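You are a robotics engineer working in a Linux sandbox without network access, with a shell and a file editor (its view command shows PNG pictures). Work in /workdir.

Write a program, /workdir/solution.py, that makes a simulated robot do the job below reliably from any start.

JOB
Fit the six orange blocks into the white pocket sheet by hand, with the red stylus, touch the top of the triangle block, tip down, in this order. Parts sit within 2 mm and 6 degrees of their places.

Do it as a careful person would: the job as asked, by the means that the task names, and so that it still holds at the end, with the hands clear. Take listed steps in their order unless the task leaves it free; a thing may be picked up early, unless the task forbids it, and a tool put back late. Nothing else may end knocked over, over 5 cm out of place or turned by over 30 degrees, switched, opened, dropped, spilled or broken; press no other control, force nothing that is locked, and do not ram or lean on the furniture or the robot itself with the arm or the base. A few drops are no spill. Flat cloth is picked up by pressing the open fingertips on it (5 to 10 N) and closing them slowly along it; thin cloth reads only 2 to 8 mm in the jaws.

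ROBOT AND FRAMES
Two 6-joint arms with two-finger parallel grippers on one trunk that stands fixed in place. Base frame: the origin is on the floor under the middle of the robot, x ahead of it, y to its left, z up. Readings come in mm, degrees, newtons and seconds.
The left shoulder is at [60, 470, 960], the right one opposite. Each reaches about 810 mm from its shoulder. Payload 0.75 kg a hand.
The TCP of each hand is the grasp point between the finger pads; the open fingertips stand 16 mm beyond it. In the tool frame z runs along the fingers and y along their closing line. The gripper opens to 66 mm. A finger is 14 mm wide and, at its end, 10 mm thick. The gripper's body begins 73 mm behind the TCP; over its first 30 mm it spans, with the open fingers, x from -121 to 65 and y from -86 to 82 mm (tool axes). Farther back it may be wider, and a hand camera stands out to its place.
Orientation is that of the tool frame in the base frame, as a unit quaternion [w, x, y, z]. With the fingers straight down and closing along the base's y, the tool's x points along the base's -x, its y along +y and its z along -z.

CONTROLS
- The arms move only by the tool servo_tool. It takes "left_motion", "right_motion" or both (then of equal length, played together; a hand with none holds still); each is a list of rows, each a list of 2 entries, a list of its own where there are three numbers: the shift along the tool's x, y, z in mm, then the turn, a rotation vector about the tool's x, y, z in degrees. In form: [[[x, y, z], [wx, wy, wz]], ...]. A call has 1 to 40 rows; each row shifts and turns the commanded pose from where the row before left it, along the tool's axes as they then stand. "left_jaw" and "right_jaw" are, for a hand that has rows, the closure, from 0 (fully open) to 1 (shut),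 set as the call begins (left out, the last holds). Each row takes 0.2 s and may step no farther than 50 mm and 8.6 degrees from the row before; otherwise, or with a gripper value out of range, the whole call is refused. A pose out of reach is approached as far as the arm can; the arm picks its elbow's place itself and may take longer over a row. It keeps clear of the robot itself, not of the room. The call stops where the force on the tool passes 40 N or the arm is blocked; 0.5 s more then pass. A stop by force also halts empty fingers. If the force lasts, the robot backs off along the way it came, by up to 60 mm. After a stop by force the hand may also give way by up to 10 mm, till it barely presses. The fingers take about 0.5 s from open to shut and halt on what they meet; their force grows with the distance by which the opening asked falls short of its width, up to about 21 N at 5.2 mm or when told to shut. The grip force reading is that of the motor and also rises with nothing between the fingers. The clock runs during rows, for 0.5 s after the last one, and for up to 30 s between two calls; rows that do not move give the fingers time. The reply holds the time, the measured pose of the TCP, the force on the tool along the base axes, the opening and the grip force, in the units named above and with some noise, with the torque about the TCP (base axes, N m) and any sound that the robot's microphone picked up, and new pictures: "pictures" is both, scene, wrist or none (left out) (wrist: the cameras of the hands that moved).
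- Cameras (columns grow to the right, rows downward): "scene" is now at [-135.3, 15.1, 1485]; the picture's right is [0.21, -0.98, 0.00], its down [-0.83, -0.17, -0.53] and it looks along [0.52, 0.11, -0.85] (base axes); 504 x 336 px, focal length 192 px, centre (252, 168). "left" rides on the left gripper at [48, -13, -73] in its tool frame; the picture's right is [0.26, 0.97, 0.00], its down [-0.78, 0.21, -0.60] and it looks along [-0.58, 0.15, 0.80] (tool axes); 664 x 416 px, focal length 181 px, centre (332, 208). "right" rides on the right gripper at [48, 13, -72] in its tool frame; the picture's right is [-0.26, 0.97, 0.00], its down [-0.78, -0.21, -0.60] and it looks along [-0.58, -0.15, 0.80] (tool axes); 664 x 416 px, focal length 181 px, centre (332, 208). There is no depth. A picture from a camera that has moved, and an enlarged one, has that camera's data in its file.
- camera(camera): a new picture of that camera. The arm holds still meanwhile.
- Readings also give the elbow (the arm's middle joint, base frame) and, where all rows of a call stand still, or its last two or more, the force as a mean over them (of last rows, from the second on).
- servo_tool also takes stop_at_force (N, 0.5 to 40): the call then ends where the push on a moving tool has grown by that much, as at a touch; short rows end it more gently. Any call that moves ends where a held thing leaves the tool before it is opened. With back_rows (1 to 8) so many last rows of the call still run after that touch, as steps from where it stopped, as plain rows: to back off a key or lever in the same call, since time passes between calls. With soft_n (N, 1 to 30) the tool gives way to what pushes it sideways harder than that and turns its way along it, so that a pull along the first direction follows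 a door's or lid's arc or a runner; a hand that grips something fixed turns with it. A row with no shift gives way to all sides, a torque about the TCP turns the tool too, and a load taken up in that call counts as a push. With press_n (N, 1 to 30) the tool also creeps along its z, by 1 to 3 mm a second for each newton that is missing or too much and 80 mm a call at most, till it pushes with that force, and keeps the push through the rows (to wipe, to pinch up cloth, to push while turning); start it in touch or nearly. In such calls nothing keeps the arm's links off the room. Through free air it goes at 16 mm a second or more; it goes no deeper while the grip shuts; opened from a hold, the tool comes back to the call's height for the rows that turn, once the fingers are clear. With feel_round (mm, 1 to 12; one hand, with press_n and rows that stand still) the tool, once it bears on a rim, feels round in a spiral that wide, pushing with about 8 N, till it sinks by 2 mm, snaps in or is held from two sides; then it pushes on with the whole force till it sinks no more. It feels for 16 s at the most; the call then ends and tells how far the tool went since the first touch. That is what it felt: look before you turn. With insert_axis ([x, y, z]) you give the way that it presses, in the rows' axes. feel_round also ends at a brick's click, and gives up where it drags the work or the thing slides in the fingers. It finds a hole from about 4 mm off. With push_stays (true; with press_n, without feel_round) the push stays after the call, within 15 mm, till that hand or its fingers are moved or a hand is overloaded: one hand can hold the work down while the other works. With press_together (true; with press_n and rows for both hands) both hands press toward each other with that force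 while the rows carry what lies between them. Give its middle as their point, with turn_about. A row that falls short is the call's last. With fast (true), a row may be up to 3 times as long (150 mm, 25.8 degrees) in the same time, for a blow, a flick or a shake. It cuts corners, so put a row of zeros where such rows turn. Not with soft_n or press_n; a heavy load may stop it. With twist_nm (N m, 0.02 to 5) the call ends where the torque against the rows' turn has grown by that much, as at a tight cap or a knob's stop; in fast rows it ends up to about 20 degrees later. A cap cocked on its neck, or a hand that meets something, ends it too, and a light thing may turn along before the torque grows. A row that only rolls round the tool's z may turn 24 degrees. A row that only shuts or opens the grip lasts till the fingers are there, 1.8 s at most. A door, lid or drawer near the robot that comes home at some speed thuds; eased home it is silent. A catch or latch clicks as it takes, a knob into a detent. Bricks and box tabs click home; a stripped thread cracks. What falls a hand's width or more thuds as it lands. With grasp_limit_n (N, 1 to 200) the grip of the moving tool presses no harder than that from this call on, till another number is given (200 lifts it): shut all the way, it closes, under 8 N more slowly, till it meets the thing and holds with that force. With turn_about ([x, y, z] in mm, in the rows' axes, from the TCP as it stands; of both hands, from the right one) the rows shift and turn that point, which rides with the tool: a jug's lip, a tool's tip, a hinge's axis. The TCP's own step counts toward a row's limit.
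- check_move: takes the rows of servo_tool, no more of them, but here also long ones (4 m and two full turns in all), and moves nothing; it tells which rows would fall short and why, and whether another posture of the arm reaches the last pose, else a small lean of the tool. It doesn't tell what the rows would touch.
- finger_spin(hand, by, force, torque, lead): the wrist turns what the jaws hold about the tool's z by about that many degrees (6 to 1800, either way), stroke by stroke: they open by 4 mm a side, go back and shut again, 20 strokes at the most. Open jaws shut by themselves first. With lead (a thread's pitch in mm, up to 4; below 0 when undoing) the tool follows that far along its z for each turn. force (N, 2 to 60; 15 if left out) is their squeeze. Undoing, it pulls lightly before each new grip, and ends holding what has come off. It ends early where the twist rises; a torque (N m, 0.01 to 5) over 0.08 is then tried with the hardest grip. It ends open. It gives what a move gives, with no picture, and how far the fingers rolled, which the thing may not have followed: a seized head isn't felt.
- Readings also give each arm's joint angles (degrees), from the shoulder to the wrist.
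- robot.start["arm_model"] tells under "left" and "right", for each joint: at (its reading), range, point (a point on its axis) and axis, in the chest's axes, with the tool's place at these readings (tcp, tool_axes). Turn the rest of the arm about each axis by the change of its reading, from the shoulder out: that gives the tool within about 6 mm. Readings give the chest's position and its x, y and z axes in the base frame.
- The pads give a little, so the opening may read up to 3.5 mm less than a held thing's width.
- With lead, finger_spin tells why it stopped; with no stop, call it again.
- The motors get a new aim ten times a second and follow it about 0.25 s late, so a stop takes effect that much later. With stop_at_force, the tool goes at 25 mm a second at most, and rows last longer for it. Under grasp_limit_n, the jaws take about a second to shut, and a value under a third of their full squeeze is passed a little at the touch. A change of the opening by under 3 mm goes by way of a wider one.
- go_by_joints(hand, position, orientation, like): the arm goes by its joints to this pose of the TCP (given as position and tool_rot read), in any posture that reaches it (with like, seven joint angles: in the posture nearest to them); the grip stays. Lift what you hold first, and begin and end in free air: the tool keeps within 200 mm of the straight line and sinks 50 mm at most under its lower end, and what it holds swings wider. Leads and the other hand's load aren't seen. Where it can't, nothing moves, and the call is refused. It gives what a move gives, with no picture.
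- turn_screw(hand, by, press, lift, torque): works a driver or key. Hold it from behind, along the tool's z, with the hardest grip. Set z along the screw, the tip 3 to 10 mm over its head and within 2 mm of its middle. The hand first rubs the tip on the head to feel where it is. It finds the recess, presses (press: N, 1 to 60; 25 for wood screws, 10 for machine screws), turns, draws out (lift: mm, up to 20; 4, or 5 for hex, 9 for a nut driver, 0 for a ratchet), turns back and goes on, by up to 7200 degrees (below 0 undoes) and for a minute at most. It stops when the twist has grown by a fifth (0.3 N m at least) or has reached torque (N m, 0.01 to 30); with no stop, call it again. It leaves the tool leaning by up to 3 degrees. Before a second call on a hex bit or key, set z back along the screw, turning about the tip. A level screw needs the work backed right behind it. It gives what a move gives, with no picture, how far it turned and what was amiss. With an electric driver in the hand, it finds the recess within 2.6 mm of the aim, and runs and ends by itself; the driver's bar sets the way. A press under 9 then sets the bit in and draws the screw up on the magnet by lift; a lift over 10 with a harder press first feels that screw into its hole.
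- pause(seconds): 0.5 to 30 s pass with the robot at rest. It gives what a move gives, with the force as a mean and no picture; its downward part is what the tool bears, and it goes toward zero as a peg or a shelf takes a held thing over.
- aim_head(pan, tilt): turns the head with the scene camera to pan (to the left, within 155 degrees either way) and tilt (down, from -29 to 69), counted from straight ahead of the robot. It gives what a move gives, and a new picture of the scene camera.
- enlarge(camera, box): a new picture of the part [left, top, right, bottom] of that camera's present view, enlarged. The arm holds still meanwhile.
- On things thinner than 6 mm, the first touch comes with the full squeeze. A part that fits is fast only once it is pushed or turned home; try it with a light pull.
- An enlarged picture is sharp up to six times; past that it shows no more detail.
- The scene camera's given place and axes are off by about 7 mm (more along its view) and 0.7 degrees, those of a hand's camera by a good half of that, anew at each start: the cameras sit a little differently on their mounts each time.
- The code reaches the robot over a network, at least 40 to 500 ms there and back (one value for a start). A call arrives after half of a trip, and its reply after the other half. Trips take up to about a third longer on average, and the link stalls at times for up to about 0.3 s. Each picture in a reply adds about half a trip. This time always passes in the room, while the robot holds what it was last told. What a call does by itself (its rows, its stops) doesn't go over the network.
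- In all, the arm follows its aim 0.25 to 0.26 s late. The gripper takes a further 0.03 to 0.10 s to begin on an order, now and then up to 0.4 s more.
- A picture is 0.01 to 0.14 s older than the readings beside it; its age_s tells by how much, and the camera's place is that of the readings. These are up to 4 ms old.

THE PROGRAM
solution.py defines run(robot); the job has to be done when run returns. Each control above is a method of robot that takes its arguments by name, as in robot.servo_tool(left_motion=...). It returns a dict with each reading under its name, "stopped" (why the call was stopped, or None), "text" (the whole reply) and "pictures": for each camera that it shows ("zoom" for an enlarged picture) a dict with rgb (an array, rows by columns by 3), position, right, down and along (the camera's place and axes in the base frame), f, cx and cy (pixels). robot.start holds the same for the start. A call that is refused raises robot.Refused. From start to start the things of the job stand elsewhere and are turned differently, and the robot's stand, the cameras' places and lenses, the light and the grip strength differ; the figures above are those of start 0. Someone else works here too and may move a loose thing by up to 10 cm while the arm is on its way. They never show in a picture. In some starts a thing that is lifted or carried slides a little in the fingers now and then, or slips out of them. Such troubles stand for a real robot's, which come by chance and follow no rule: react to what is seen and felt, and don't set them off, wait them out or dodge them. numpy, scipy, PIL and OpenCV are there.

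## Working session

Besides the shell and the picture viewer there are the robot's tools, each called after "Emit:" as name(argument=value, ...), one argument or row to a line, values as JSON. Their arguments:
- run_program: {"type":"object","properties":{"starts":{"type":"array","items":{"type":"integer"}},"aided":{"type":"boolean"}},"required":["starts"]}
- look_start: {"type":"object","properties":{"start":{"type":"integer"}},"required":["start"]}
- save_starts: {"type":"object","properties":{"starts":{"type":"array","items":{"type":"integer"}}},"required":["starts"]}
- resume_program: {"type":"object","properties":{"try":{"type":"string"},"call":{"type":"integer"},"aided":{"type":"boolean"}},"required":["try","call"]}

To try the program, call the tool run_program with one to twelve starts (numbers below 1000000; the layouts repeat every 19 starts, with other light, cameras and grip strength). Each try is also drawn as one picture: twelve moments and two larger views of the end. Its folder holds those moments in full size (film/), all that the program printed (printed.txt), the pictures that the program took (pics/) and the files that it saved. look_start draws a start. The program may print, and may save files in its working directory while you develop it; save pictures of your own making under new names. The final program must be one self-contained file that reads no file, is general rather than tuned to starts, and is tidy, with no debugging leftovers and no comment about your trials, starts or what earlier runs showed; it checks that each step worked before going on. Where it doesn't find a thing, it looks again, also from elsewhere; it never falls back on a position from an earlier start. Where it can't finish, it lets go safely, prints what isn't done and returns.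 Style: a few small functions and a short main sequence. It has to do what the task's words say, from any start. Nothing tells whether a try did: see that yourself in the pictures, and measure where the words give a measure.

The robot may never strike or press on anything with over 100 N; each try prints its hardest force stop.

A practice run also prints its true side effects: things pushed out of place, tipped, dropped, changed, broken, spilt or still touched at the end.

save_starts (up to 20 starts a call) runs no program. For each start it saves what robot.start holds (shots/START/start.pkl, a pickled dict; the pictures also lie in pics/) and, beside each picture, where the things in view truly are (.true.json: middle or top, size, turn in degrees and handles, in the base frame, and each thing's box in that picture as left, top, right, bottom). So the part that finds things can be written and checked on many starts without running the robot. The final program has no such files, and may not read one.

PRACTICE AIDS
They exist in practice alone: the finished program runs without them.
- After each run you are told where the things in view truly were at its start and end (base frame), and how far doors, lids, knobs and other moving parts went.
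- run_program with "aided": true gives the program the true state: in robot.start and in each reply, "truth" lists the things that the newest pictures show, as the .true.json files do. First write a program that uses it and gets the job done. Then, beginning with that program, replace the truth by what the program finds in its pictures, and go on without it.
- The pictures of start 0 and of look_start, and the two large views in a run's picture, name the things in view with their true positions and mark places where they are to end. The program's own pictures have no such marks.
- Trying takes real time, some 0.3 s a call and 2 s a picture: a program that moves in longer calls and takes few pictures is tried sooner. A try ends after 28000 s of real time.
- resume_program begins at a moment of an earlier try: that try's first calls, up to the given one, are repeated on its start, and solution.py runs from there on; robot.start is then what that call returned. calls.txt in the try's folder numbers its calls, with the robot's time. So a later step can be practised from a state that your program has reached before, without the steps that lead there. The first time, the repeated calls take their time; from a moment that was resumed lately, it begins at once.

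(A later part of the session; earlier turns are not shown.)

```bash
cd /workdir && cat dev/p6_skills.py; cat dev/harness.py dev/replay.py
```

```text
# ---------------------------------------------------------------- moving and looking

def travel(arm, goal, ground):
    """Rise, cross and sink to a pose, going no higher than it takes to clear everything."""
    way = np.array([arm.tool(between(arm.joints, arm.posture(goal), share)) for share in np.linspace(0, 1, 60)])
    lack = 11 - ground.headroom(way, np.vstack([BODY, finger_points(arm.gap), arm.load]), 16)
    level = (way[:, 2, 3] + lack)[lack > 0].max(initial=0)
    for pose in (arm.tool(), goal):
        if pose[2, 3] < level - 1:
            arm.move(raised(pose, level - pose[2, 3]))
    arm.move(goal)


def parking(arm):
    return frame(arm.shoulder + [250, 0, 70]) @ pointing(0)


def see_fingertips(arm):
    """Find where the camera sits on the hand, from the fingertips before a light ground."""
    view = arm.look(carry(arm.tool(), FINGER_TIP + at_height(rectangle(60, arm.gap + 50), -10)))
    view.hidden[:] = 0
    model = fingers_model(arm.gap)
    guesses = [inv(arm.eye()) @ frame(FINGER_TIP + [0, 0, z]) for z in range(-12, 13, 2)]
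    start = scan(view, relief(view, 25), model, guesses, 14, 0.5)[0][1]
    return arm.calibrate(view, model, lambda errors: inv(arm.eye(errors)) @ frame(FINGER_TIP), start, 6, 0.5)


def see_sheet(room, arm, span=0):
    """Correct the arm's errors by the sheet; with a span, first search that far for it."""
    view = arm.look(carry(room.sheet, at_height(grown(SHEET, 10 + span / 2), 0)))
    view.hidden |= cv2.dilate(np.uint8(np.minimum(view.orange, view.red) < -25), np.ones((7, 7)))
    start = None
    if span:
        guesses = [inv(view.pose) @ raised(room.sheet, z) @ flat(0, 0, 0, yaw * DEG)
                   for yaw in range(-12, 13, 2) for z in (-16, 0, 16)]
        start = scan(view, relief(view, 10), sheet_sketch, guesses, span, 2.0)[0][1]

    def seen_with(errors):
        return inv(arm.tool(errors=errors) @ arm.eye(errors)) @ room.sheet
    return arm.calibrate(view, sheet_model, seen_with, start, 7, 0.65)


def viewpoint(room, arm, height, turn):
    """A pose in reach from which the hand's camera sees the sheet."""
    way = (room.sheet[:3, 3] - arm.shoulder)[:2]
    place = arm.shoulder[:2] + way * min(1 - 60 / norm(way), 590 / norm(way))
    return flat(*place, room.table + height, np.arctan2(way[1], way[0]) + turn * DEG) @ pointing(15 * DEG)


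def get_ready(room, arm):
    """Learn the errors of the arm and of its camera's mount."""
    arm.grip(44)
    fingertips = sheets = 0
    for height, turn in ((170, 0), (150, 25), (150, -25), (190, 10), (140, -10)):
        travel(arm, viewpoint(room, arm, height, turn), Ground(room))
        fingertips += see_fingertips(arm)
        sheets += see_sheet(room, arm, 60)
        if min(fingertips, sheets) >= 2:
            break
    travel(arm, parking(arm), Ground(room))
    if not (fingertips and sheets):
        raise Trouble(f"the {arm.side} hand's camera does not make out its fingers and the sheet")
    log("errors", arm.errors[:6] / DEG, arm.errors[6:12], arm.errors[12:] / DEG)  #D


def hide_blocks(room, view, but):
    for name, pose in room.blocks().items():
        if name != but:
            view.hidden |= view.cover(inv(view.pose) @ pose, block_corners(name), view.lens[0, 0] / 100)


def see_block(room, arm, name, pose, span):
    """Where a block that is expected near this pose lies, by the hand's camera."""
    view = arm.look(ball(raised(pose, 9)[:3, 3], 32 + span))
    guesses = [pose @ flat(0, 0, 0, yaw * DEG) for yaw in range(-12, 13, 4)]
    share, found = match_block(view, name, guesses, span, spread(5, 5, 4, 2, 2, 8))
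    log("  see %s %.2f" % (name, share), (found - pose)[:3, 3], twist(inv(pose) @ found)[3:] / DEG)  #D
    draw(view, solid(block_corners(name)), inv(view.pose) @ found, "blk")  #D
    if share < 0.6:
        raise Trouble(f"the {name} block is not where it was seen")
    return found


def see_stylus(arm, pose, span):
    """Where the stylus stands, by the hand's camera."""
    view = arm.look(np.vstack([ball(raised(pose, z)[:3, 3], 15 + span) for z in (25, 95)]))
    share, found = match_stylus(view, pose, span)
    log("  see stylus %.2f" % share, (found - pose)[:3, 3], twist(inv(pose) @ found)[3:] / DEG)  #D
    if share < 0.6:
        raise Trouble("the stylus is not where it was seen")
    return found


def see_held(room, arm, name):
    """Find the thing between the fingers anew, since it may have slid."""
    corners = stylus_corners(0) if name == "stylus" else block_corners(name)
    view = arm.look(np.vstack([ball(point, 12) for point in carry(arm.tool() @ arm.held(), corners)]))
    hide_blocks(room, view, name)
    image = view.red if name == "stylus" else view.orange
    fits = [fit(view, image, solid(corners), arm.in_view, spread(3, 3, 3, 5, 5, 5), reach=reach) for reach in (8, 40)]
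    best = max(fits, key=lambda result: result.share)
    log("  held %s %.2f n %d gap %.1f" % (name, best.share, best.count, arm.gap), twist(inv(arm.in_view) @ best.seen) / [1, 1, 1, DEG, DEG, DEG])  #D
    draw(view, solid(corners), best.seen, "held")  #D
    if best.share < 0.55 or arm.gap < 6:
        raise Trouble(f"the {name} is not in the fingers")
    arm.hold(arm.eye() @ best.seen, corners)


# ---------------------------------------------------------------- handling

def close_on(arm, grasp, pose, corners):
    """Sink from just above a thing and grip it."""
    goal = pose @ grasp.pose
    arm.sink(goal)
    short = (arm.tool() - goal)[2, 3]
    log("  sunk", (arm.tool() - goal)[:3, 3])  #D
    if short > 2:
        arm.sink(raised(goal, 0.5 - short))
        log("  sunk", (arm.tool() - goal)[:3, 3])  #D
    if (arm.tool() - goal)[2, 3] > 3.5:
        raise Trouble("the fingers landed on something")
    arm.grip(0)
    log("  gripped gap %.1f of %.1f" % (arm.gap, grasp.width), (arm.tool() - goal)[:3, 3])  #D
    if not -6 < arm.gap - grasp.width < 3:
        raise Trouble("the fingers did not close as planned")
    arm.hold(inv(arm.tool()) @ pose, corners)


def let_go(arm, rise):
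    arm.grip(arm.gap + 11)
    arm.hold(None)
    arm.move(raised(arm.tool(), rise), 10)


def hold_over(room, arm, name, target, height, within):
    """Bring the held thing over a place, by what the hand's camera sees of both."""
    seen = see_sheet(room, arm)
    see_held(room, arm, name)
    arm.settle(raised(target, height) @ inv(arm.held()), within, 4)
    return seen


def standing_off(arm, target):
    """How high the held thing is above its place."""
    return (arm.tool() @ arm.held())[2, 3] - target[2, 3]


def take_block(room, transfer):
    name, grasp = transfer.name, transfer.grasp
    arm, pose = grasp.arm, room.loose[name]
    arm.grip(transfer.opening)
    travel(arm, raised(pose @ grasp.pose, 35), Ground(room))
    see_sheet(room, arm)
    for span, within in ((18, 4), (5, 2)):
        pose = see_block(room, arm, name, pose, span)
        arm.settle(raised(pose @ grasp.pose, 14), within, 3)
    close_on(arm, grasp, pose, block_corners(name))
    see_held(room, arm, name)


def insert(room, arm, name, target):
    """Press the block into its pocket; where it stays on the rim, lift it and aim anew."""
    hold_over(room, arm, name, target, POCKET_DEPTH + 5, 3)
    for _ in range(8):
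        if not hold_over(room, arm, name, target, POCKET_DEPTH + 3, 1.0):
            raise Trouble("the sheet is not where it was seen")
        arm.sink(raised(target, -2.5) @ inv(arm.held()))
        log("  pressed", twist(inv(target) @ arm.tool() @ arm.held()) / [1, 1, 1, DEG, DEG, DEG])  #D
        if standing_off(arm, target) < 3:
            return
        arm.move(raised(target, POCKET_DEPTH + 7) @ inv(arm.held()), 5)
    raise Trouble(f"the {name} block does not go into its pocket")


def move_block(room, transfer):
    name, arm, target = transfer.name, transfer.grasp.arm, transfer.target
    take_block(room, transfer)
    travel(arm, raised(target, 28) @ inv(arm.held()), Ground(room, name))
    if norm((target - room.pocket(name))[:3, 3]) < 1:
        insert(room, arm, name, target)
    else:
        hold_over(room, arm, name, target, 8, 2.5)
        arm.sink(raised(target, -2) @ inv(arm.held()))
        log("  set down", twist(inv(target) @ arm.tool() @ arm.held()) / [1, 1, 1, DEG, DEG, DEG])  #D
    room.loose[name] = target
    let_go(arm, 30)


def take_stylus(room, transfer):
    """Draw the stylus out of its stand; give the pose that it stood in."""
    grasp, pose = transfer.grasp, room.stand
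    arm, above = grasp.arm, STYLUS_LENGTH + 18 - grasp.pose[2, 3]
    arm.grip(transfer.opening)
    travel(arm, raised(pose @ grasp.pose, above + 10), Ground(room))
    see_sheet(room, arm)
    for span, height in ((18, above), (5, 10)):
        pose = see_stylus(arm, pose, span)
        arm.settle(raised(pose @ grasp.pose, height), 2, 3)
    close_on(arm, grasp, pose, stylus_corners(0))
    arm.move(raised(arm.tool(), STAND_HEIGHT + 10), 5)
    see_held(room, arm, "stylus")
    return pose


def touch(room, arm, target):
    """Set the tip of the stylus on the triangle block, till the arm is felt to stop there."""
    travel(arm, raised(target, 25) @ inv(arm.held()), Ground(room, "stylus"))
    for height in (12, 6):
        hold_over(room, arm, "stylus", target, height, 2.5)
    for depth in (4, 7, 10):
        arm.sink(raised(target, -depth) @ inv(arm.held()))
        log("  touch", twist(inv(target) @ arm.tool() @ arm.held()) / [1, 1, 1, DEG, DEG, DEG])  #D
        if standing_off(arm, target) > 3 - depth:
            arm.robot.pause(seconds=1.5)
            return
    raise Trouble("the stylus met nothing")


def put_back(room, arm, pose):
    travel(arm, raised(pose, STAND_HEIGHT + 15) @ inv(arm.held()), Ground(room, "stylus"))
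    for height in (STAND_HEIGHT, STAND_HEIGHT - 4):
        hold_over(room, arm, "stylus", pose, height, 1.2)
    arm.look()  #D
    arm.sink(raised(pose, 1) @ inv(arm.held()))
    log("  put back", twist(inv(pose) @ arm.tool() @ arm.held()) / [1, 1, 1, DEG, DEG, DEG])  #D
    let_go(arm, 50)


# ---------------------------------------------------------------- the job

def fit_blocks(room):
    for _ in range(30):
        room.survey()
        if len(room.seated) == len(SHAPES):
            return
        transfer = plan_blocks(room)
        if transfer is None:
            raise Trouble("no block that is left can be seen and reached")
        log("PLAN", transfer.name, transfer.grasp.arm.side, "cost %.1f tilt %.0f" % (transfer.cost, np.arccos(-transfer.grasp.pose[2, 2]) / DEG), transfer.target[:3, 3])  #D
        try:
            move_block(room, transfer)
        except Trouble as trouble:
            log("TROUBLE", trouble)  #D
            let_go(transfer.grasp.arm, 30)
        travel(transfer.grasp.arm, parking(transfer.grasp.arm), Ground(room))


def touch_triangle(room):
    transfer = plan_stylus(room)
    arm = transfer.grasp.arm
    log("PLAN stylus", arm.side, "cost %.1f tilt %.0f" % (transfer.cost, np.arccos(-transfer.grasp.pose[2, 2]) / DEG), transfer.grasp.pose[:3, 3])  #D
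    pose = take_stylus(room, transfer)
    touch(room, arm, transfer.target)
    put_back(room, arm, pose)
    travel(arm, parking(arm), Ground(room))


def run(robot):
    arms = [Arm(robot, side) for side in ("left", "right")]
    for arm in arms:
        arm.move(parking(arm))
    room = Room(robot, arms)
    room.survey()
    for arm in arms:
        get_ready(room, arm)
    fit_blocks(room)
    touch_triangle(room)
# development only: logging, recording and drawing
import pickle as _pk, time as _time, os as _os
np.set_printoptions(precision=2, suppress=True, linewidth=200)
_calls = []
DRAW = False
def log(*a): print("[%d]" % len(_calls), *a)
def draw(view, model, seen, tag):
    if not DRAW: return
    im = np.uint8(np.clip(np.exp(view.light / 130) - 60, 0, 255))
    im = np.dstack([im, im, np.uint8(np.clip(im - view.orange * .5 - view.red, 0, 255))])
    im[view.hidden > 0, 0] = np.maximum(im[view.hidden > 0, 0], 90)
    im = cv2.resize(im, None, fx=2, fy=2, interpolation=cv2.INTER_CUBIC)
    for u in view.pixels(seen, model(seen)[0]).clip(-999, 9999): cv2.circle(im, tuple(np.int32((u * 2 + .5) * 8)), 10, (0, 255, 0), -1, cv2.LINE_AA, 3)
    cv2.imwrite("/workdir/tmp/draw/%03d_%s.png" % (len(_calls), tag), im)
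class _Recorder:
    def __init__(s, robot): s._r = robot; s.start = robot.start; s.Refused = robot.Refused; s.truth = None
    def __getattr__(s, name):
        def call(**k):
            r = getattr(s._r, name)(**k)
            if r.get("truth"): s.truth = r["truth"]
            rec = dict(r); rec["pictures"] = {c: {**p, "rgb": cv2.imencode(".png", p["rgb"])[1]} for c, p in r.get("pictures", {}).items()}
            _calls.append((name, k, rec))
            if r.get("stopped"): log("STOPPED", r["stopped"])
            return r
        return call
_run = run
def run(robot):
    t = _time.time()
    try: _run(_Recorder(robot))
    finally:
        print("real time %.0f s, calls %d, pictures %d" % (_time.time() - t, len(_calls), sum(len(c[2]["pictures"]) for c in _calls)))
        if not getattr(robot, "replay", False) is True: _pk.dump((robot.start, _calls), open("calls.pkl", "wb"))
import sys,pickle,cv2,os,glob,shutil
sys.path.insert(0,'/workdir');import solution as S
run=glob.glob('/workdir/runs/%s*'%sys.argv[1])[0]
start,calls=pickle.load(open(run+'/calls.pkl','rb'))
class R:
    replay=True;Refused=type('Refused',(Exception,),{})
    def __init__(s):s.start=start;s.i=0
    def __getattr__(s,name):
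        def call(**k):
            if s.i>=len(calls) or calls[s.i][0]!=name: print('replay diverges at',s.i,name);os._exit(0)
            r=dict(calls[s.i][2]);s.i+=1
            r['pictures']={c:{**p,'rgb':cv2.imdecode(p['rgb'],1)} for c,p in r['pictures'].items()};return r
        return call
shutil.rmtree('/workdir/tmp/draw',True);os.makedirs('/workdir/tmp/draw');S.DRAW=True
S.run(R())
```

```bash
cd /workdir && ls runs/015_start0 && cat runs/015_start0/printed.txt | cut -c1-170
```

```text
calls.pkl
calls.txt
film
film.png
pics
printed.txt
solution.py
[7] sheet share 1.00
[10]   pentagon 1.00 [456.21   4.34 759.27] yaw 42.0 lean 1.5 next 0.54
[10]   semicircle 1.00 [387.39  13.01 759.28] yaw -85.2 lean 2.3 next 0.61
[10]   triangle 1.00 [ 371.11 -114.03  759.33] yaw 14.8 lean 1.4 next 0.49
[10]   diamond 0.95 [379.14 -50.5  759.09] yaw 166.5 lean 0.8 next 0.53
[10]   trapezoid 0.91 [ 459.95 -217.42  755.1 ] yaw 134.9 lean 4.4 next 0.61
[10]   square 0.89 [ 506.9  -107.12  754.99] yaw 57.4 lean 4.5 next 0.47
[11]   stylus [np.float64(0.17), np.float64(0.27), np.float64(0.61)] [543.2   24.4  763.62]
[11] survey: sheet [451.44 185.97 767.75] -90.36098657163073 seated [] loose ['diamond', 'pentagon', 'semicircle', 'square', 'trapezoid', 'triangle']
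[14]   calib left share 0.80 n 93 [0. 0. 0.] [ 0.  0. -0.]
[15]   calib left share 1.00 n 478 [-3.97 -7.42  6.04] [-3.6   1.84  5.38]
[17]   calib left share 0.87 n 100 [-0.02  0.01  0.02] [-0.01  0.   -0.02]
[18]   calib left share 1.00 n 371 [0.38 0.09 0.72] [ 0.05 -0.23 -0.04]
[19] errors [-0.17 -0.5  -0.25 -3.01 -0.01 -4.34] [0.12 1.32 1.32 0.4  5.05 0.11] [-0.14  0.16 -0.16]
[22]   calib right share 0.80 n 93 [-0. -0. -0.] [ 0. -0.  0.]
[23]   calib right share 0.76 n 265 [-3.96 -7.95  3.29] [-0.19 -0.34  0.28]
[25]   calib right share 0.90 n 103 [-0.   -0.02  0.03] [ 0.04 -0.01  0.05]
[26]   calib right share 0.80 n 356 [ 0.17 -0.17  0.38] [ 0.08  0.21 -0.01]
[27] errors [-0.19 -0.35 -0.03 -0.05  0.41 -0.5 ] [-5.08 -6.2   0.13 -1.37  2.19  0.46] [-0.22  0.05 -0.02]
[29] sheet share 1.00
[32]   pentagon 1.00 [456.22   4.33 759.27] yaw 41.9 lean 1.6 next 0.54
[32]   semicircle 1.00 [387.39  13.01 759.28] yaw -85.2 lean 2.3 next 0.61
[32]   triangle 1.00 [ 371.13 -114.04  759.3 ] yaw 14.7 lean 1.4 next 0.49
[32]   diamond 0.95 [379.11 -50.44 759.1 ] yaw 166.6 lean 0.6 next 0.53
[32]   trapezoid 0.92 [ 459.92 -217.41  755.11] yaw 134.9 lean 4.5 next 0.62
[32]   square 0.89 [ 506.87 -107.13  754.99] yaw 57.2 lean 4.1 next 0.46
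[33]   stylus [np.float64(0.15), np.float64(0.27), np.float64(0.6)] [542.91  24.36 763.62]
[33] survey: sheet [451.44 185.97 767.75] -90.36098657163073 seated [] loose ['diamond', 'pentagon', 'semicircle', 'square', 'trapezoid', 'triangle']
[33] PLAN diamond left cost 1.3 tilt 8 [487.88 255.74 761.75]
[36]   calib left share 0.92 n 152 [ 4.4   1.39 -1.49] [-0.06 -0.24 -0.09]
[37]   see diamond 1.00 [-0.21  1.05 -0.4 ] [0.11 0.57 0.04]
[38]    settle 1.61 1.53 [ 0.01  0.07 -0.42 -0.13  0.08  0.01]
[39]   see diamond 0.92 [-0.01  0.02 -0.43] [ 0.05 -0.09  0.07]
[40]    settle 1.51 0.15 [-0.02  0.25 -0.51  0.04  0.05  0.01]
[41]   sunk [ 0.17  0.21 -0.67]
[42]   gripped gap 25.4 of 26.3 [ 0.27  0.31 -0.97]
[43]   held diamond 0.98 n 49 gap 25.4 [-0.71 -0.05  0.25 -0.2  -0.23  0.49]
[46]   calib left share 0.88 n 255 [-1.31 -3.42  0.52] [0.01 0.55 0.15]
[47]   held diamond 1.00 n 50 gap 25.4 [ 0.01 -0.04 -0.27 -0.14 -0.52 -0.36]
[48]    settle 2.24 2.50 [-0.22 -0.27 -0.05  0.21 -0.19 -0.14]
[49]   calib left share 0.90 n 227 [0.07 0.17 0.17] [0.   0.04 0.01]
[50]   held diamond 0.98 n 49 gap 25.4 [ 0.03  0.    0.03 -0.15 -0.16 -0.02]
[51]    settle 0.81 0.41 [ 0.14 -0.13  0.18 -0.19 -0.17  0.01]
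[52]   pressed [-0.51 -0.58 -0.23 -0.38  0.27  0.  ]
[57] sheet share 1.00
[57]   sits? diamond share 0.83 [0.92 0.53 1.34]
[60]   semicircle 1.00 [387.37  13.07 759.29] yaw -85.1 lean 2.2 next 0.61
[60]   triangle 1.00 [ 371.13 -114.08  759.29] yaw 14.7 lean 1.5 next 0.46
[60]   pentagon 0.99 [456.11   4.36 759.39] yaw 42.2 lean 1.6 next 0.57
[60]   trapezoid 0.92 [ 459.86 -217.39  755.15] yaw 134.8 lean 4.2 next 0.62
[60]   square 0.89 [ 506.92 -107.12  754.96] yaw 57.2 lean 4.6 next 0.42
[61]   stylus [np.float64(0.12), np.float64(0.26), np.float64(0.58)] [542.95  24.31 763.63]
[61] survey: sheet [451.44 185.97 767.75] -90.36098657163073 seated ['diamond'] loose ['pentagon', 'semicircle', 'square', 'trapezoid', 'triangle']
[61] PLAN semicircle left cost 0.6 tilt 0 [487.   115.75 761.75]
[64]   calib left share 1.00 n 133 [ 1.84 -0.01 -0.56] [-0.13 -0.31  0.03]
[65]   see semicircle 0.84 [-0.44  0.16 -0.43] [ 0.2   0.1  -0.28]
[66]    settle 0.76 1.56 [ 0.12 -0.16  0.01 -0.18 -0.01  0.14]
[67]   see semicircle 0.93 [-0.03 -0.07 -0.  ] [ 0.35 -0.92  0.11]
[68]    settle 2.36 1.03 [-0.16  0.27 -0.73  0.03  0.36 -0.31]
[69]    settle 1.00 0.16 [-0.06 -0.11  0.26 -0.1  -0.17 -0.03]
[70]   sunk [ 0.77  0.52 -0.24]
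[71]   gripped gap 21.0 of 22.0 [ 1.18  0.43 -0.94]
[72]   held semicircle 0.98 n 44 gap 21.0 [ 0.86  1.43 -0.    0.14 -1.58  0.18]
[75]   calib left share 0.94 n 135 [-1.1  -0.86  0.34] [0.12 0.23 0.05]
[76]   held semicircle 0.98 n 43 gap 21.0 [-0.05 -0.04 -0.18 -0.47  1.74 -0.03]
[77]    settle 1.22 1.10 [-0.09 -0.11  0.   -0.05 -0.06  0.04]
[78]   calib left share 0.93 n 126 [ 0.22 -0.17  0.04] [-0.01 -0.03 -0.  ]
[79]   held semicircle 0.93 n 41 gap 21.0 [ 0.01  0.07 -0.07  0.22 -0.51  0.12]
[80]    settle 1.29 1.28 [-0.11  0.08 -0.43  0.03  0.37 -0.25]
[81]    settle 0.56 0.89 [ 0.04 -0.13  0.08 -0.07  0.12 -0.07]
[82]   pressed [ 0.04  1.43 -0.59  0.22  0.13 -0.09]
[87] sheet share 1.00
[87]   sits? diamond share 0.81 [0.97 0.42 1.35]
[87]   sits? semicircle share 0.92 [0.09 0.83 0.89]
[90]   pentagon 1.00 [456.12   4.4  759.38] yaw 42.1 lean 1.6 next 0.58
[90]   triangle 1.00 [ 371.11 -114.04  759.29] yaw 14.8 lean 1.3 next 0.43
[90]   trapezoid 0.91 [ 459.93 -217.39  755.11] yaw 134.8 lean 4.3 next 0.62
[90]   square 0.90 [ 506.87 -107.16  754.97] yaw 57.3 lean 4.2 next 0.42
[91]   stylus [np.float64(0.15), np.float64(0.26), np.float64(0.6)] [542.93  24.37 763.62]
[91] survey: sheet [451.44 185.97 767.75] -90.36098657163073 seated ['diamond', 'semicircle'] loose ['pentagon', 'square', 'trapezoid', 'triangle']
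[91] PLAN pentagon left cost 1.0 tilt 8 [415.   116.2  761.75]
[94]   calib left share 1.00 n 116 [ 0.39  1.51 -0.69] [ 0.24 -0.08  0.07]
[95]   see pentagon 0.84 [ 0.65 -0.08 -0.92] [-0.03 -0.26 -0.26]
[96]    settle 5.14 7.56 [-0.17 -0.09 -1.24 -0.04  0.44 -0.15]
[97]    settle 0.73 0.42 [-0.    0.04  0.01 -0.12 -0.18 -0.07]
[98]   see pentagon 0.93 [-0.4   0.25  0.45] [ 0.19 -0.1   0.07]
[99]    settle 1.02 1.24 [ 0.11 -0.2   0.65 -0.13 -0.46  0.15]
[100]   sunk [-0.72  0.62 -1.23]
[101]   gripped gap 36.6 of 38.0 [ 0.49 -0.17 -0.93]
[102]   held pentagon 0.87 n 46 gap 36.6 [ 0.69 -1.62  0.24  0.22 -0.04 -0.09]
[105]   calib left share 1.00 n 147 [ 0.51 -1.4   0.86] [-0.13 -0.02  0.09]
[106]   held pentagon 0.94 n 51 gap 36.6 [ 0.12 -0.38 -1.78 -2.17 -0.31  0.1 ]
[107]    settle 3.43 2.87 [-0.16 -0.01 -0.62  0.23  0.23 -0.52]
[108]    settle 0.57 0.29 [ 0.07 -0.04  0.14 -0.31 -0.09  0.37]
[109]   calib left share 0.96 n 123 [-0.54 -0.02 -0.07] [ 0.05  0.03 -0.04]
[110]   held pentagon 0.98 n 53 gap 36.6 [ 0.01  0.1  -0.01  0.43 -0.1   0.23]
[111]    settle 0.61 0.86 [-0.08 -0.28  0.35  0.19 -0.24 -0.2 ]
[112]   pressed [ 0.62 -0.28 -0.16 -0.26 -0.01  0.03]
[117] sheet share 0.99
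[117]   sits? diamond share 0.81 [0.94 0.3  1.34]
[117]   sits? semicircle share 0.94 [0.09 0.95 0.84]
[117]   sits? pentagon share 0.84 [0.76 0.3  1.17]
[120]   triangle 1.00 [ 371.14 -114.08  759.3 ] yaw 14.7 lean 1.6 next 0.43
[120]   trapezoid 0.92 [ 459.92 -217.43  755.12] yaw 134.7 lean 4.0 next 0.45
[120]   square 0.90 [ 506.88 -107.11  754.97] yaw 57.2 lean 4.5 next 0.42
[121]   stylus [np.float64(0.14), np.float64(0.26), np.float64(0.61)] [543.08  24.39 763.62]
[121] survey: sheet [451.44 185.97 767.75] -90.36098657163073 seated ['diamond', 'pentagon', 'semicircle'] loose ['square', 'trapezoid', 'triangle']
[121] PLAN triangle left cost 4.9 tilt 24 [487.44 185.74 761.75]
[124]   calib left share 0.00 n 0 [0. 0. 0.] [ 0. -0. -0.]
[125]   see triangle 0.93 [-1.65 -1.15 -0.31] [-0.93  0.59 -0.44]
[126]    settle 2.70 4.20 [-0.04  0.03 -0.83 -0.34  0.46  0.2 ]
[127]   see triangle 0.79 [-0.15  0.48  0.17] [ 0.09 -0.06 -0.03]
[128]    settle 2.92 1.88 [-0.04  0.2  -0.64 -0.07 -0.07 -0.02]
[129]    settle 1.05 1.47 [-0.08 -0.45  0.63  0.46 -0.18 -0.43]
[130]   sunk [ 0.36 -0.09  1.52]
[131]   gripped gap 34.1 of 35.2 [ 1.57 -0.16  1.96]
[132]   held triangle 0.95 n 53 gap 34.1 [ 1.76 -0.7   1.13  0.28 -0.33  0.48]
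[136]   calib left share 1.00 n 104 [-1.04  0.84 -0.17] [0.03 0.17 0.04]
[137]   held triangle 0.96 n 54 gap 34.1 [ 0.27 -0.19 -0.45 -0.07 -0.28  0.12]
[138]    settle 3.22 2.19 [-0.21  0.07 -0.63 -0.09  0.42  0.02]
[139]    settle 0.96 0.93 [ 0.09 -0.04 -0.17 -0.48  0.02  0.63]
[140]   calib left share 1.00 n 108 [-0.2  -0.12 -0.05] [-0.02 -0.01 -0.03]
[141]   held triangle 0.95 n 53 gap 34.1 [-0.08  0.06  0.04 -0.01  0.11 -0.14]
[142]    settle 0.58 0.39 [ 0.05  0.07 -0.04  0.03  0.01 -0.25]
[143]   pressed [ 1.03 -0.03 -0.66 -0.   -0.09 -0.1 ]
[148] sheet share 0.99
[148]   sits? diamond share 0.83 [0.96 0.31 1.37]
[148]   sits? semicircle share 0.92 [0.11 0.92 0.87]
[148]   sits? pentagon share 0.86 [0.78 0.32 1.19]
[148]   sits? triangle share 1.00 [0.62 0.36 1.5 ]
[151]   trapezoid 0.92 [ 459.87 -217.45  755.14] yaw 134.7 lean 3.7 next 0.36
[151]   square 0.90 [ 506.88 -107.13  754.98] yaw 57.2 lean 4.5 next 0.42
[152]   stylus [np.float64(0.16), np.float64(0.25), np.float64(0.61)] [542.71  24.32 763.63]
[152] survey: sheet [451.44 185.97 767.75] -90.36098657163073 seated ['diamond', 'pentagon', 'semicircle', 'triangle'] loose ['square', 'trapezoid']
[152] PLAN trapezoid right cost 5.0 tilt 0 [379.57 -18.35 759.75]
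[155]   calib right share 0.00 n 0 [0. 0. 0.] [-0. -0.  0.]
[156]   see trapezoid 1.00 [ 1.85  0.62 -3.84] [-0.39  0.47 -0.86]
[157]    settle 0.15 0.79 [ 0.   -0.04 -0.1   0.03  0.23 -0.07]
[158]   see trapezoid 0.91 [-0.15  0.24  0.75] [-0.11 -0.12 -0.11]
[159]    settle 0.90 0.45 [ 0.08  0.02 -0.14 -0.17 -0.    0.12]
[160]   sunk [-0.91 -0.29  0.54]
[161]   gripped gap 39.6 of 40.9 [0.39 0.11 0.04]
[162]   held trapezoid 0.96 n 52 gap 39.6 [-0.57 -1.18 -0.21 -0.22 -0.84 -0.06]
[165]   calib right share 0.88 n 212 [-0.06 -0.19  0.83] [-0.12  0.1  -0.05]
[166]   held trapezoid 1.00 n 53 gap 39.6 [ 0.32  0.36  0.72 -0.    1.05 -0.07]
[167]    settle 1.21 1.12 [ 0.11 -0.11 -0.01 -0.08 -0.1  -0.05]
[168]   set down [ 0.06 -0.33 -1.54 -0.09 -0.06 -0.12]
[173] sheet share 0.99
[173]   sits? diamond share 0.83 [0.93 0.29 1.33]
[173]   sits? semicircle share 0.91 [0.13 0.89 0.91]
[173]   sits? pentagon share 0.84 [0.76 0.35 1.18]
[173]   sits? triangle share 0.99 [0.63 0.41 1.49]
[176]   trapezoid 0.95 [378.68 -20.01 759.34] yaw -177.9 lean 2.6 next 0.33
[176]   square 0.89 [ 506.9  -107.12  754.99] yaw 57.3 lean 4.3 next 0.41
[177]   stylus [np.float64(0.17), np.float64(0.26), np.float64(0.67)] [542.93  24.39 763.62]
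[177] survey: sheet [451.44 185.97 767.75] -90.36098657163073 seated ['diamond', 'pentagon', 'semicircle', 'triangle'] loose ['square', 'trapezoid']
[177] PLAN trapezoid left cost 0.5 tilt 0 [415.44 186.2  761.75]
[180]   calib left share 0.00 n 0 [0. 0. 0.] [ 0. -0. -0.]
[181]   see trapezoid 0.84 [-2.25  1.47 -0.04] [ 0.42 -0.04  1.04]
[182]    settle 3.04 3.46 [-0.01  0.26 -1.21 -0.16  0.67 -0.23]
[183]   see trapezoid 0.96 [-0.22  0.05  0.07] [-0.11  0.18  0.05]
[184]    settle 1.57 0.24 [-0.05 -0.24  0.53 -0.17 -0.24  0.3 ]
[185]   sunk [ 0.21  2.25 -0.87]
[186]   gripped gap 39.9 of 40.9 [ 0.32  2.25 -1.67]
[187]   held trapezoid 1.00 n 55 gap 39.9 [ 0.51  0.12  0.41  0.62  0.01 -0.15]
[191]   calib left share 1.00 n 260 [ 0.11 -0.47  0.08] [-0.16 -0.01 -0.03]
[192]   held trapezoid 1.00 n 55 gap 39.9 [ 0.05  0.24 -0.61  0.02 -0.2  -0.09]
[193]    settle 2.60 1.56 [ 0.07  0.09 -0.55 -0.49  0.31  0.21]
[194]   calib left share 1.00 n 228 [-0.33 -0.07  0.19] [ 0.01  0.01 -0.01]
[195]   held trapezoid 0.98 n 55 gap 39.9 [ 0.01 -0.07  0.16  0.13 -0.04 -0.03]
[196]    settle 0.34 0.07 [-0.15  0.05 -0.13  0.3   0.2  -0.31]
[197]   pressed [-0.51  1.19 -0.21  0.02  0.1  -0.16]
[202] sheet share 0.99
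[202]   sits? diamond share 0.81 [0.99 0.31 1.43]
[202]   sits? trapezoid share 1.00 [0.28 1.05 1.03]
[202]   sits? semicircle share 0.95 [0.05 0.8  0.84]
[202]   sits? pentagon share 0.87 [0.84 0.36 1.19]
[202]   sits? triangle share 1.00 [0.6  0.35 1.43]
[205]   square 0.90 [ 506.89 -107.13  754.99] yaw 57.2 lean 4.1 next 0
[206]   stylus [np.float64(0.14), np.float64(0.26), np.float64(0.61)] [542.94  24.4  763.62]
[206] survey: sheet [451.44 185.97 767.75] -90.36098657163073 seated ['diamond', 'pentagon', 'semicircle', 'trapezoid', 'triangle'] loose ['square']
[206] PLAN square right cost 7.0 tilt 8 [383.44  13.43 759.75]
[209]   calib right share 0.00 n 0 [0. 0. 0.] [0. 0. 0.]
[210]   see square 0.75 [ 0.97  0.47 -1.61] [ 1.15  0.08 -1.99]
[211]    settle 2.05 1.20 [ 0.18 -0.05 -0.12 -0.21 -0.22  0.37]
[212]   see square 0.74 [0.02 0.16 0.29] [ 0.15  0.08 -0.02]
[213]    settle 1.10 0.30 [-0.05  0.14 -0.21 -0.09  0.25 -0.4 ]
[214]   sunk [ 0.39 -0.15 -0.78]
[215]   gripped gap 33.3 of 34.0 [ 0.7   0.95 -0.48]
[216]   held square 0.76 n 45 gap 33.3 [ 1.08  0.49  0.85  0.94  0.15 -0.47]
[219]   calib right share 0.91 n 165 [ 0.4  -0.21  0.06] [-0.02 -0.13  0.06]
[220]   held square 0.90 n 54 gap 33.3 [ 0.34  0.32  0.39 -0.75 -1.16  0.59]
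[221]    settle 5.04 5.57 [ 0.15 -0.33 -0.36 -0.16 -0.47  0.02]
[222]    settle 1.50 2.59 [ 0.02  0.29 -0.09  0.03  0.27  0.11]
[223]   set down [ 0.26  0.7  -1.08  0.25 -0.11 -0.04]
[228] sheet share 0.99
[228]   sits? diamond share 0.81 [0.97 0.36 1.39]
[228]   sits? trapezoid share 1.00 [0.32 1.04 1.05]
[228]   sits? semicircle share 0.94 [0.04 0.83 0.82]
[228]   sits? pentagon share 0.80 [0.8  0.37 1.22]
[228]   sits? triangle share 1.00 [0.59 0.35 1.42]
[231]   square 0.99 [382.1   11.72 758.9 ] yaw 53.7 lean 1.2 next 0
[232]   stylus [np.float64(0.15), np.float64(0.24), np.float64(0.6)] [543.08  24.35 763.62]
[232] survey: sheet [451.44 185.97 767.75] -90.36098657163073 seated ['diamond', 'pentagon', 'semicircle', 'trapezoid', 'triangle'] loose ['square']
[232] PLAN square left cost 0.1 tilt 0 [415.88 256.2  761.75]
[235]   calib left share 0.90 n 131 [ 1.89  0.69 -0.6 ] [ 0.02 -0.26  0.01]
[236]   see square 1.00 [-0.4  -0.01  0.03] [-0.35 -0.07 -0.6 ]
[237]    settle 4.61 3.61 [-0.15  0.52 -1.76 -0.2   1.08 -0.14]
[238]    settle 1.77 1.57 [ 0.14 -0.37  0.4   0.03 -0.5  -0.11]
[239]   see square 1.00 [0.06 0.07 0.3 ] [-0.22  0.05 -0.05]
[240]    settle 1.89 0.30 [-0.17  0.26 -0.46 -0.05  0.43  0.18]
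[241]   sunk [ 0.53  2.94 -2.61]
[242]   gripped gap 32.9 of 34.0 [ 1.65  1.17 -1.9 ]
[243]   held square 0.98 n 58 gap 32.9 [ 1.88 -2.25  0.63 -0.7   0.25  0.14]
[247]   calib left share 0.86 n 235 [-1.18 -0.93  0.12] [-0.09  0.16  0.1 ]
[248]   held square 1.00 n 58 gap 32.9 [ 0.06  0.   -0.28  0.27 -0.1  -0.06]
[249]    settle 2.04 1.24 [-0.06 -0.09 -0.16 -0.28 -0.02 -0.06]
[250]   calib left share 0.88 n 225 [-0.08 -0.17 -0.05] [-0.01  0.01 -0.01]
[251]   held square 1.00 n 59 gap 32.9 [ 0.01 -0.01  0.04  0.07 -0.01  0.18]
[252]    settle 1.31 1.55 [-0.11 -0.15 -0.11 -0.14  0.43 -0.26]
[253]    settle 4.37 1.30 [-0.12  0.08 -0.52  0.11 -0.19  0.03]
[254]    settle 1.79 0.24 [-0.06 -0.11  0.15 -0.    0.26 -0.2 ]
[255]    settle 1.87 0.36 [ 0.07 -0.05  0.19  0.01  0.14  0.06]
[256]   pressed [ 0.62 -0.47 -0.25 -0.12 -0.25 -0.31]
[261] sheet share 0.99
[261]   sits? square share 0.91 [1.37 0.2  1.57]
[261]   sits? diamond share 0.96 [0.35 0.61 1.11]
[261]   sits? trapezoid share 1.00 [0.71 1.06 1.35]
[261]   sits? semicircle share 0.91 [0.08 0.86 0.76]
[261]   sits? pentagon share 0.90 [0.76 0.26 1.05]
[261]   sits? triangle share 1.00 [0.73 0.4  1.42]
[264]   stylus [np.float64(0.18), np.float64(0.26), np.float64(0.6)] [542.82  24.4  763.63]
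[264] survey: sheet [449.5  182.58 767.75] -89.65807850097711 seated ['diamond', 'pentagon', 'semicircle', 'square', 'trapezoid', 'triangle'] loose []
[264] PLAN stylus left cost 1.8 tilt 36 [-1.39  1.25 80.53]
[268]   calib left share 0.00 n 0 [0. 0. 0.] [-0. -0.  0.]
[269]   see stylus 0.85 [ 1.35 -3.47 -2.41] [-0.66 -0.49 -0.  ]
[270]    settle 2.95 4.00 [-0.05  0.   -0.58 -0.31  0.06  0.1 ]
[271]    settle 0.91 1.21 [-0.09 -0.13  0.09  0.17 -0.15 -0.59]
[272]   see stylus 0.85 [ 0.27 -0.26  0.4 ] [-0.21 -0.41  0.  ]
[273]    settle 1.57 0.68 [ 0.01  0.27 -0.28 -0.03 -0.24  0.08]
[274]   sunk [ 0.36  0.64 -1.88]
[275]   gripped gap 11.9 of 13.0 [ 0.49  0.75 -2.26]
[277]   held stylus 0.78 n 65 gap 11.9 [ 5.18 -2.2   1.62 -3.2  -4.65  0.89]
[279]   calib left share 1.00 n 225 [0.16 0.94 0.2 ] [ 0.14 -0.03  0.01]
[280]   held stylus 0.82 n 60 gap 12.0 [-1.97  1.46 -0.21  1.57  2.38  0.36]
[281]    settle 2.83 2.88 [-0.4  -0.13 -0.42 -0.14  0.65 -0.16]
[282]    settle 1.76 2.00 [ 0.1  -0.15 -0.04  0.17 -0.35  0.  ]
[283]   calib left share 1.00 n 230 [ 0.08 -0.1  -0.14] [-0.01 -0.01  0.  ]
[284]   held stylus 0.87 n 52 gap 12.0 [-0.62  0.37 -0.13  0.45  0.7   0.21]
[285]    settle 0.99 0.16 [ 0.11 -0.14  0.26  0.26 -0.25 -0.18]
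[286]   touch [ 1.02 -1.18 -1.6  -0.14 -0.23 -0.17]
[287]   touch [ 2.15 -2.41 -1.57 -0.52 -0.39 -0.34]
[291]   calib left share 0.00 n 0 [0. 0. 0.] [-0. -0. -0.]
[292]   held stylus 0.82 n 69 gap 12.0 [ 1.48 -0.68  0.46 -1.78 -2.81  0.43]
[293]    settle 2.64 4.80 [-0.13 -0.03 -0.7   0.41  0.2  -0.37]
[294]    settle 0.28 3.36 [ 0.02 -0.54  0.53 -0.18 -0.39 -0.08]
[295]    settle 2.20 1.67 [ 0.15  0.67 -0.98 -0.35  0.39  0.21]
[296]    settle 0.77 1.02 [-0.19 -0.21  0.22  0.6  -0.11 -0.47]
[297]   calib left share 0.00 n 0 [0. 0. 0.] [-0.  0.  0.]
[298]   held stylus 0.78 n 66 gap 12.0 [-0.04 -0.14 -0.24 -0.11  0.03  0.37]
[299]    settle 0.78 1.02 [-0.01  0.08 -0.35 -0.12  0.29 -0.25]
[301]   put back [ 1.34  0.69  3.14 -0.09  0.02  0.12]
real time 765 s, calls 305, pictures 141
```

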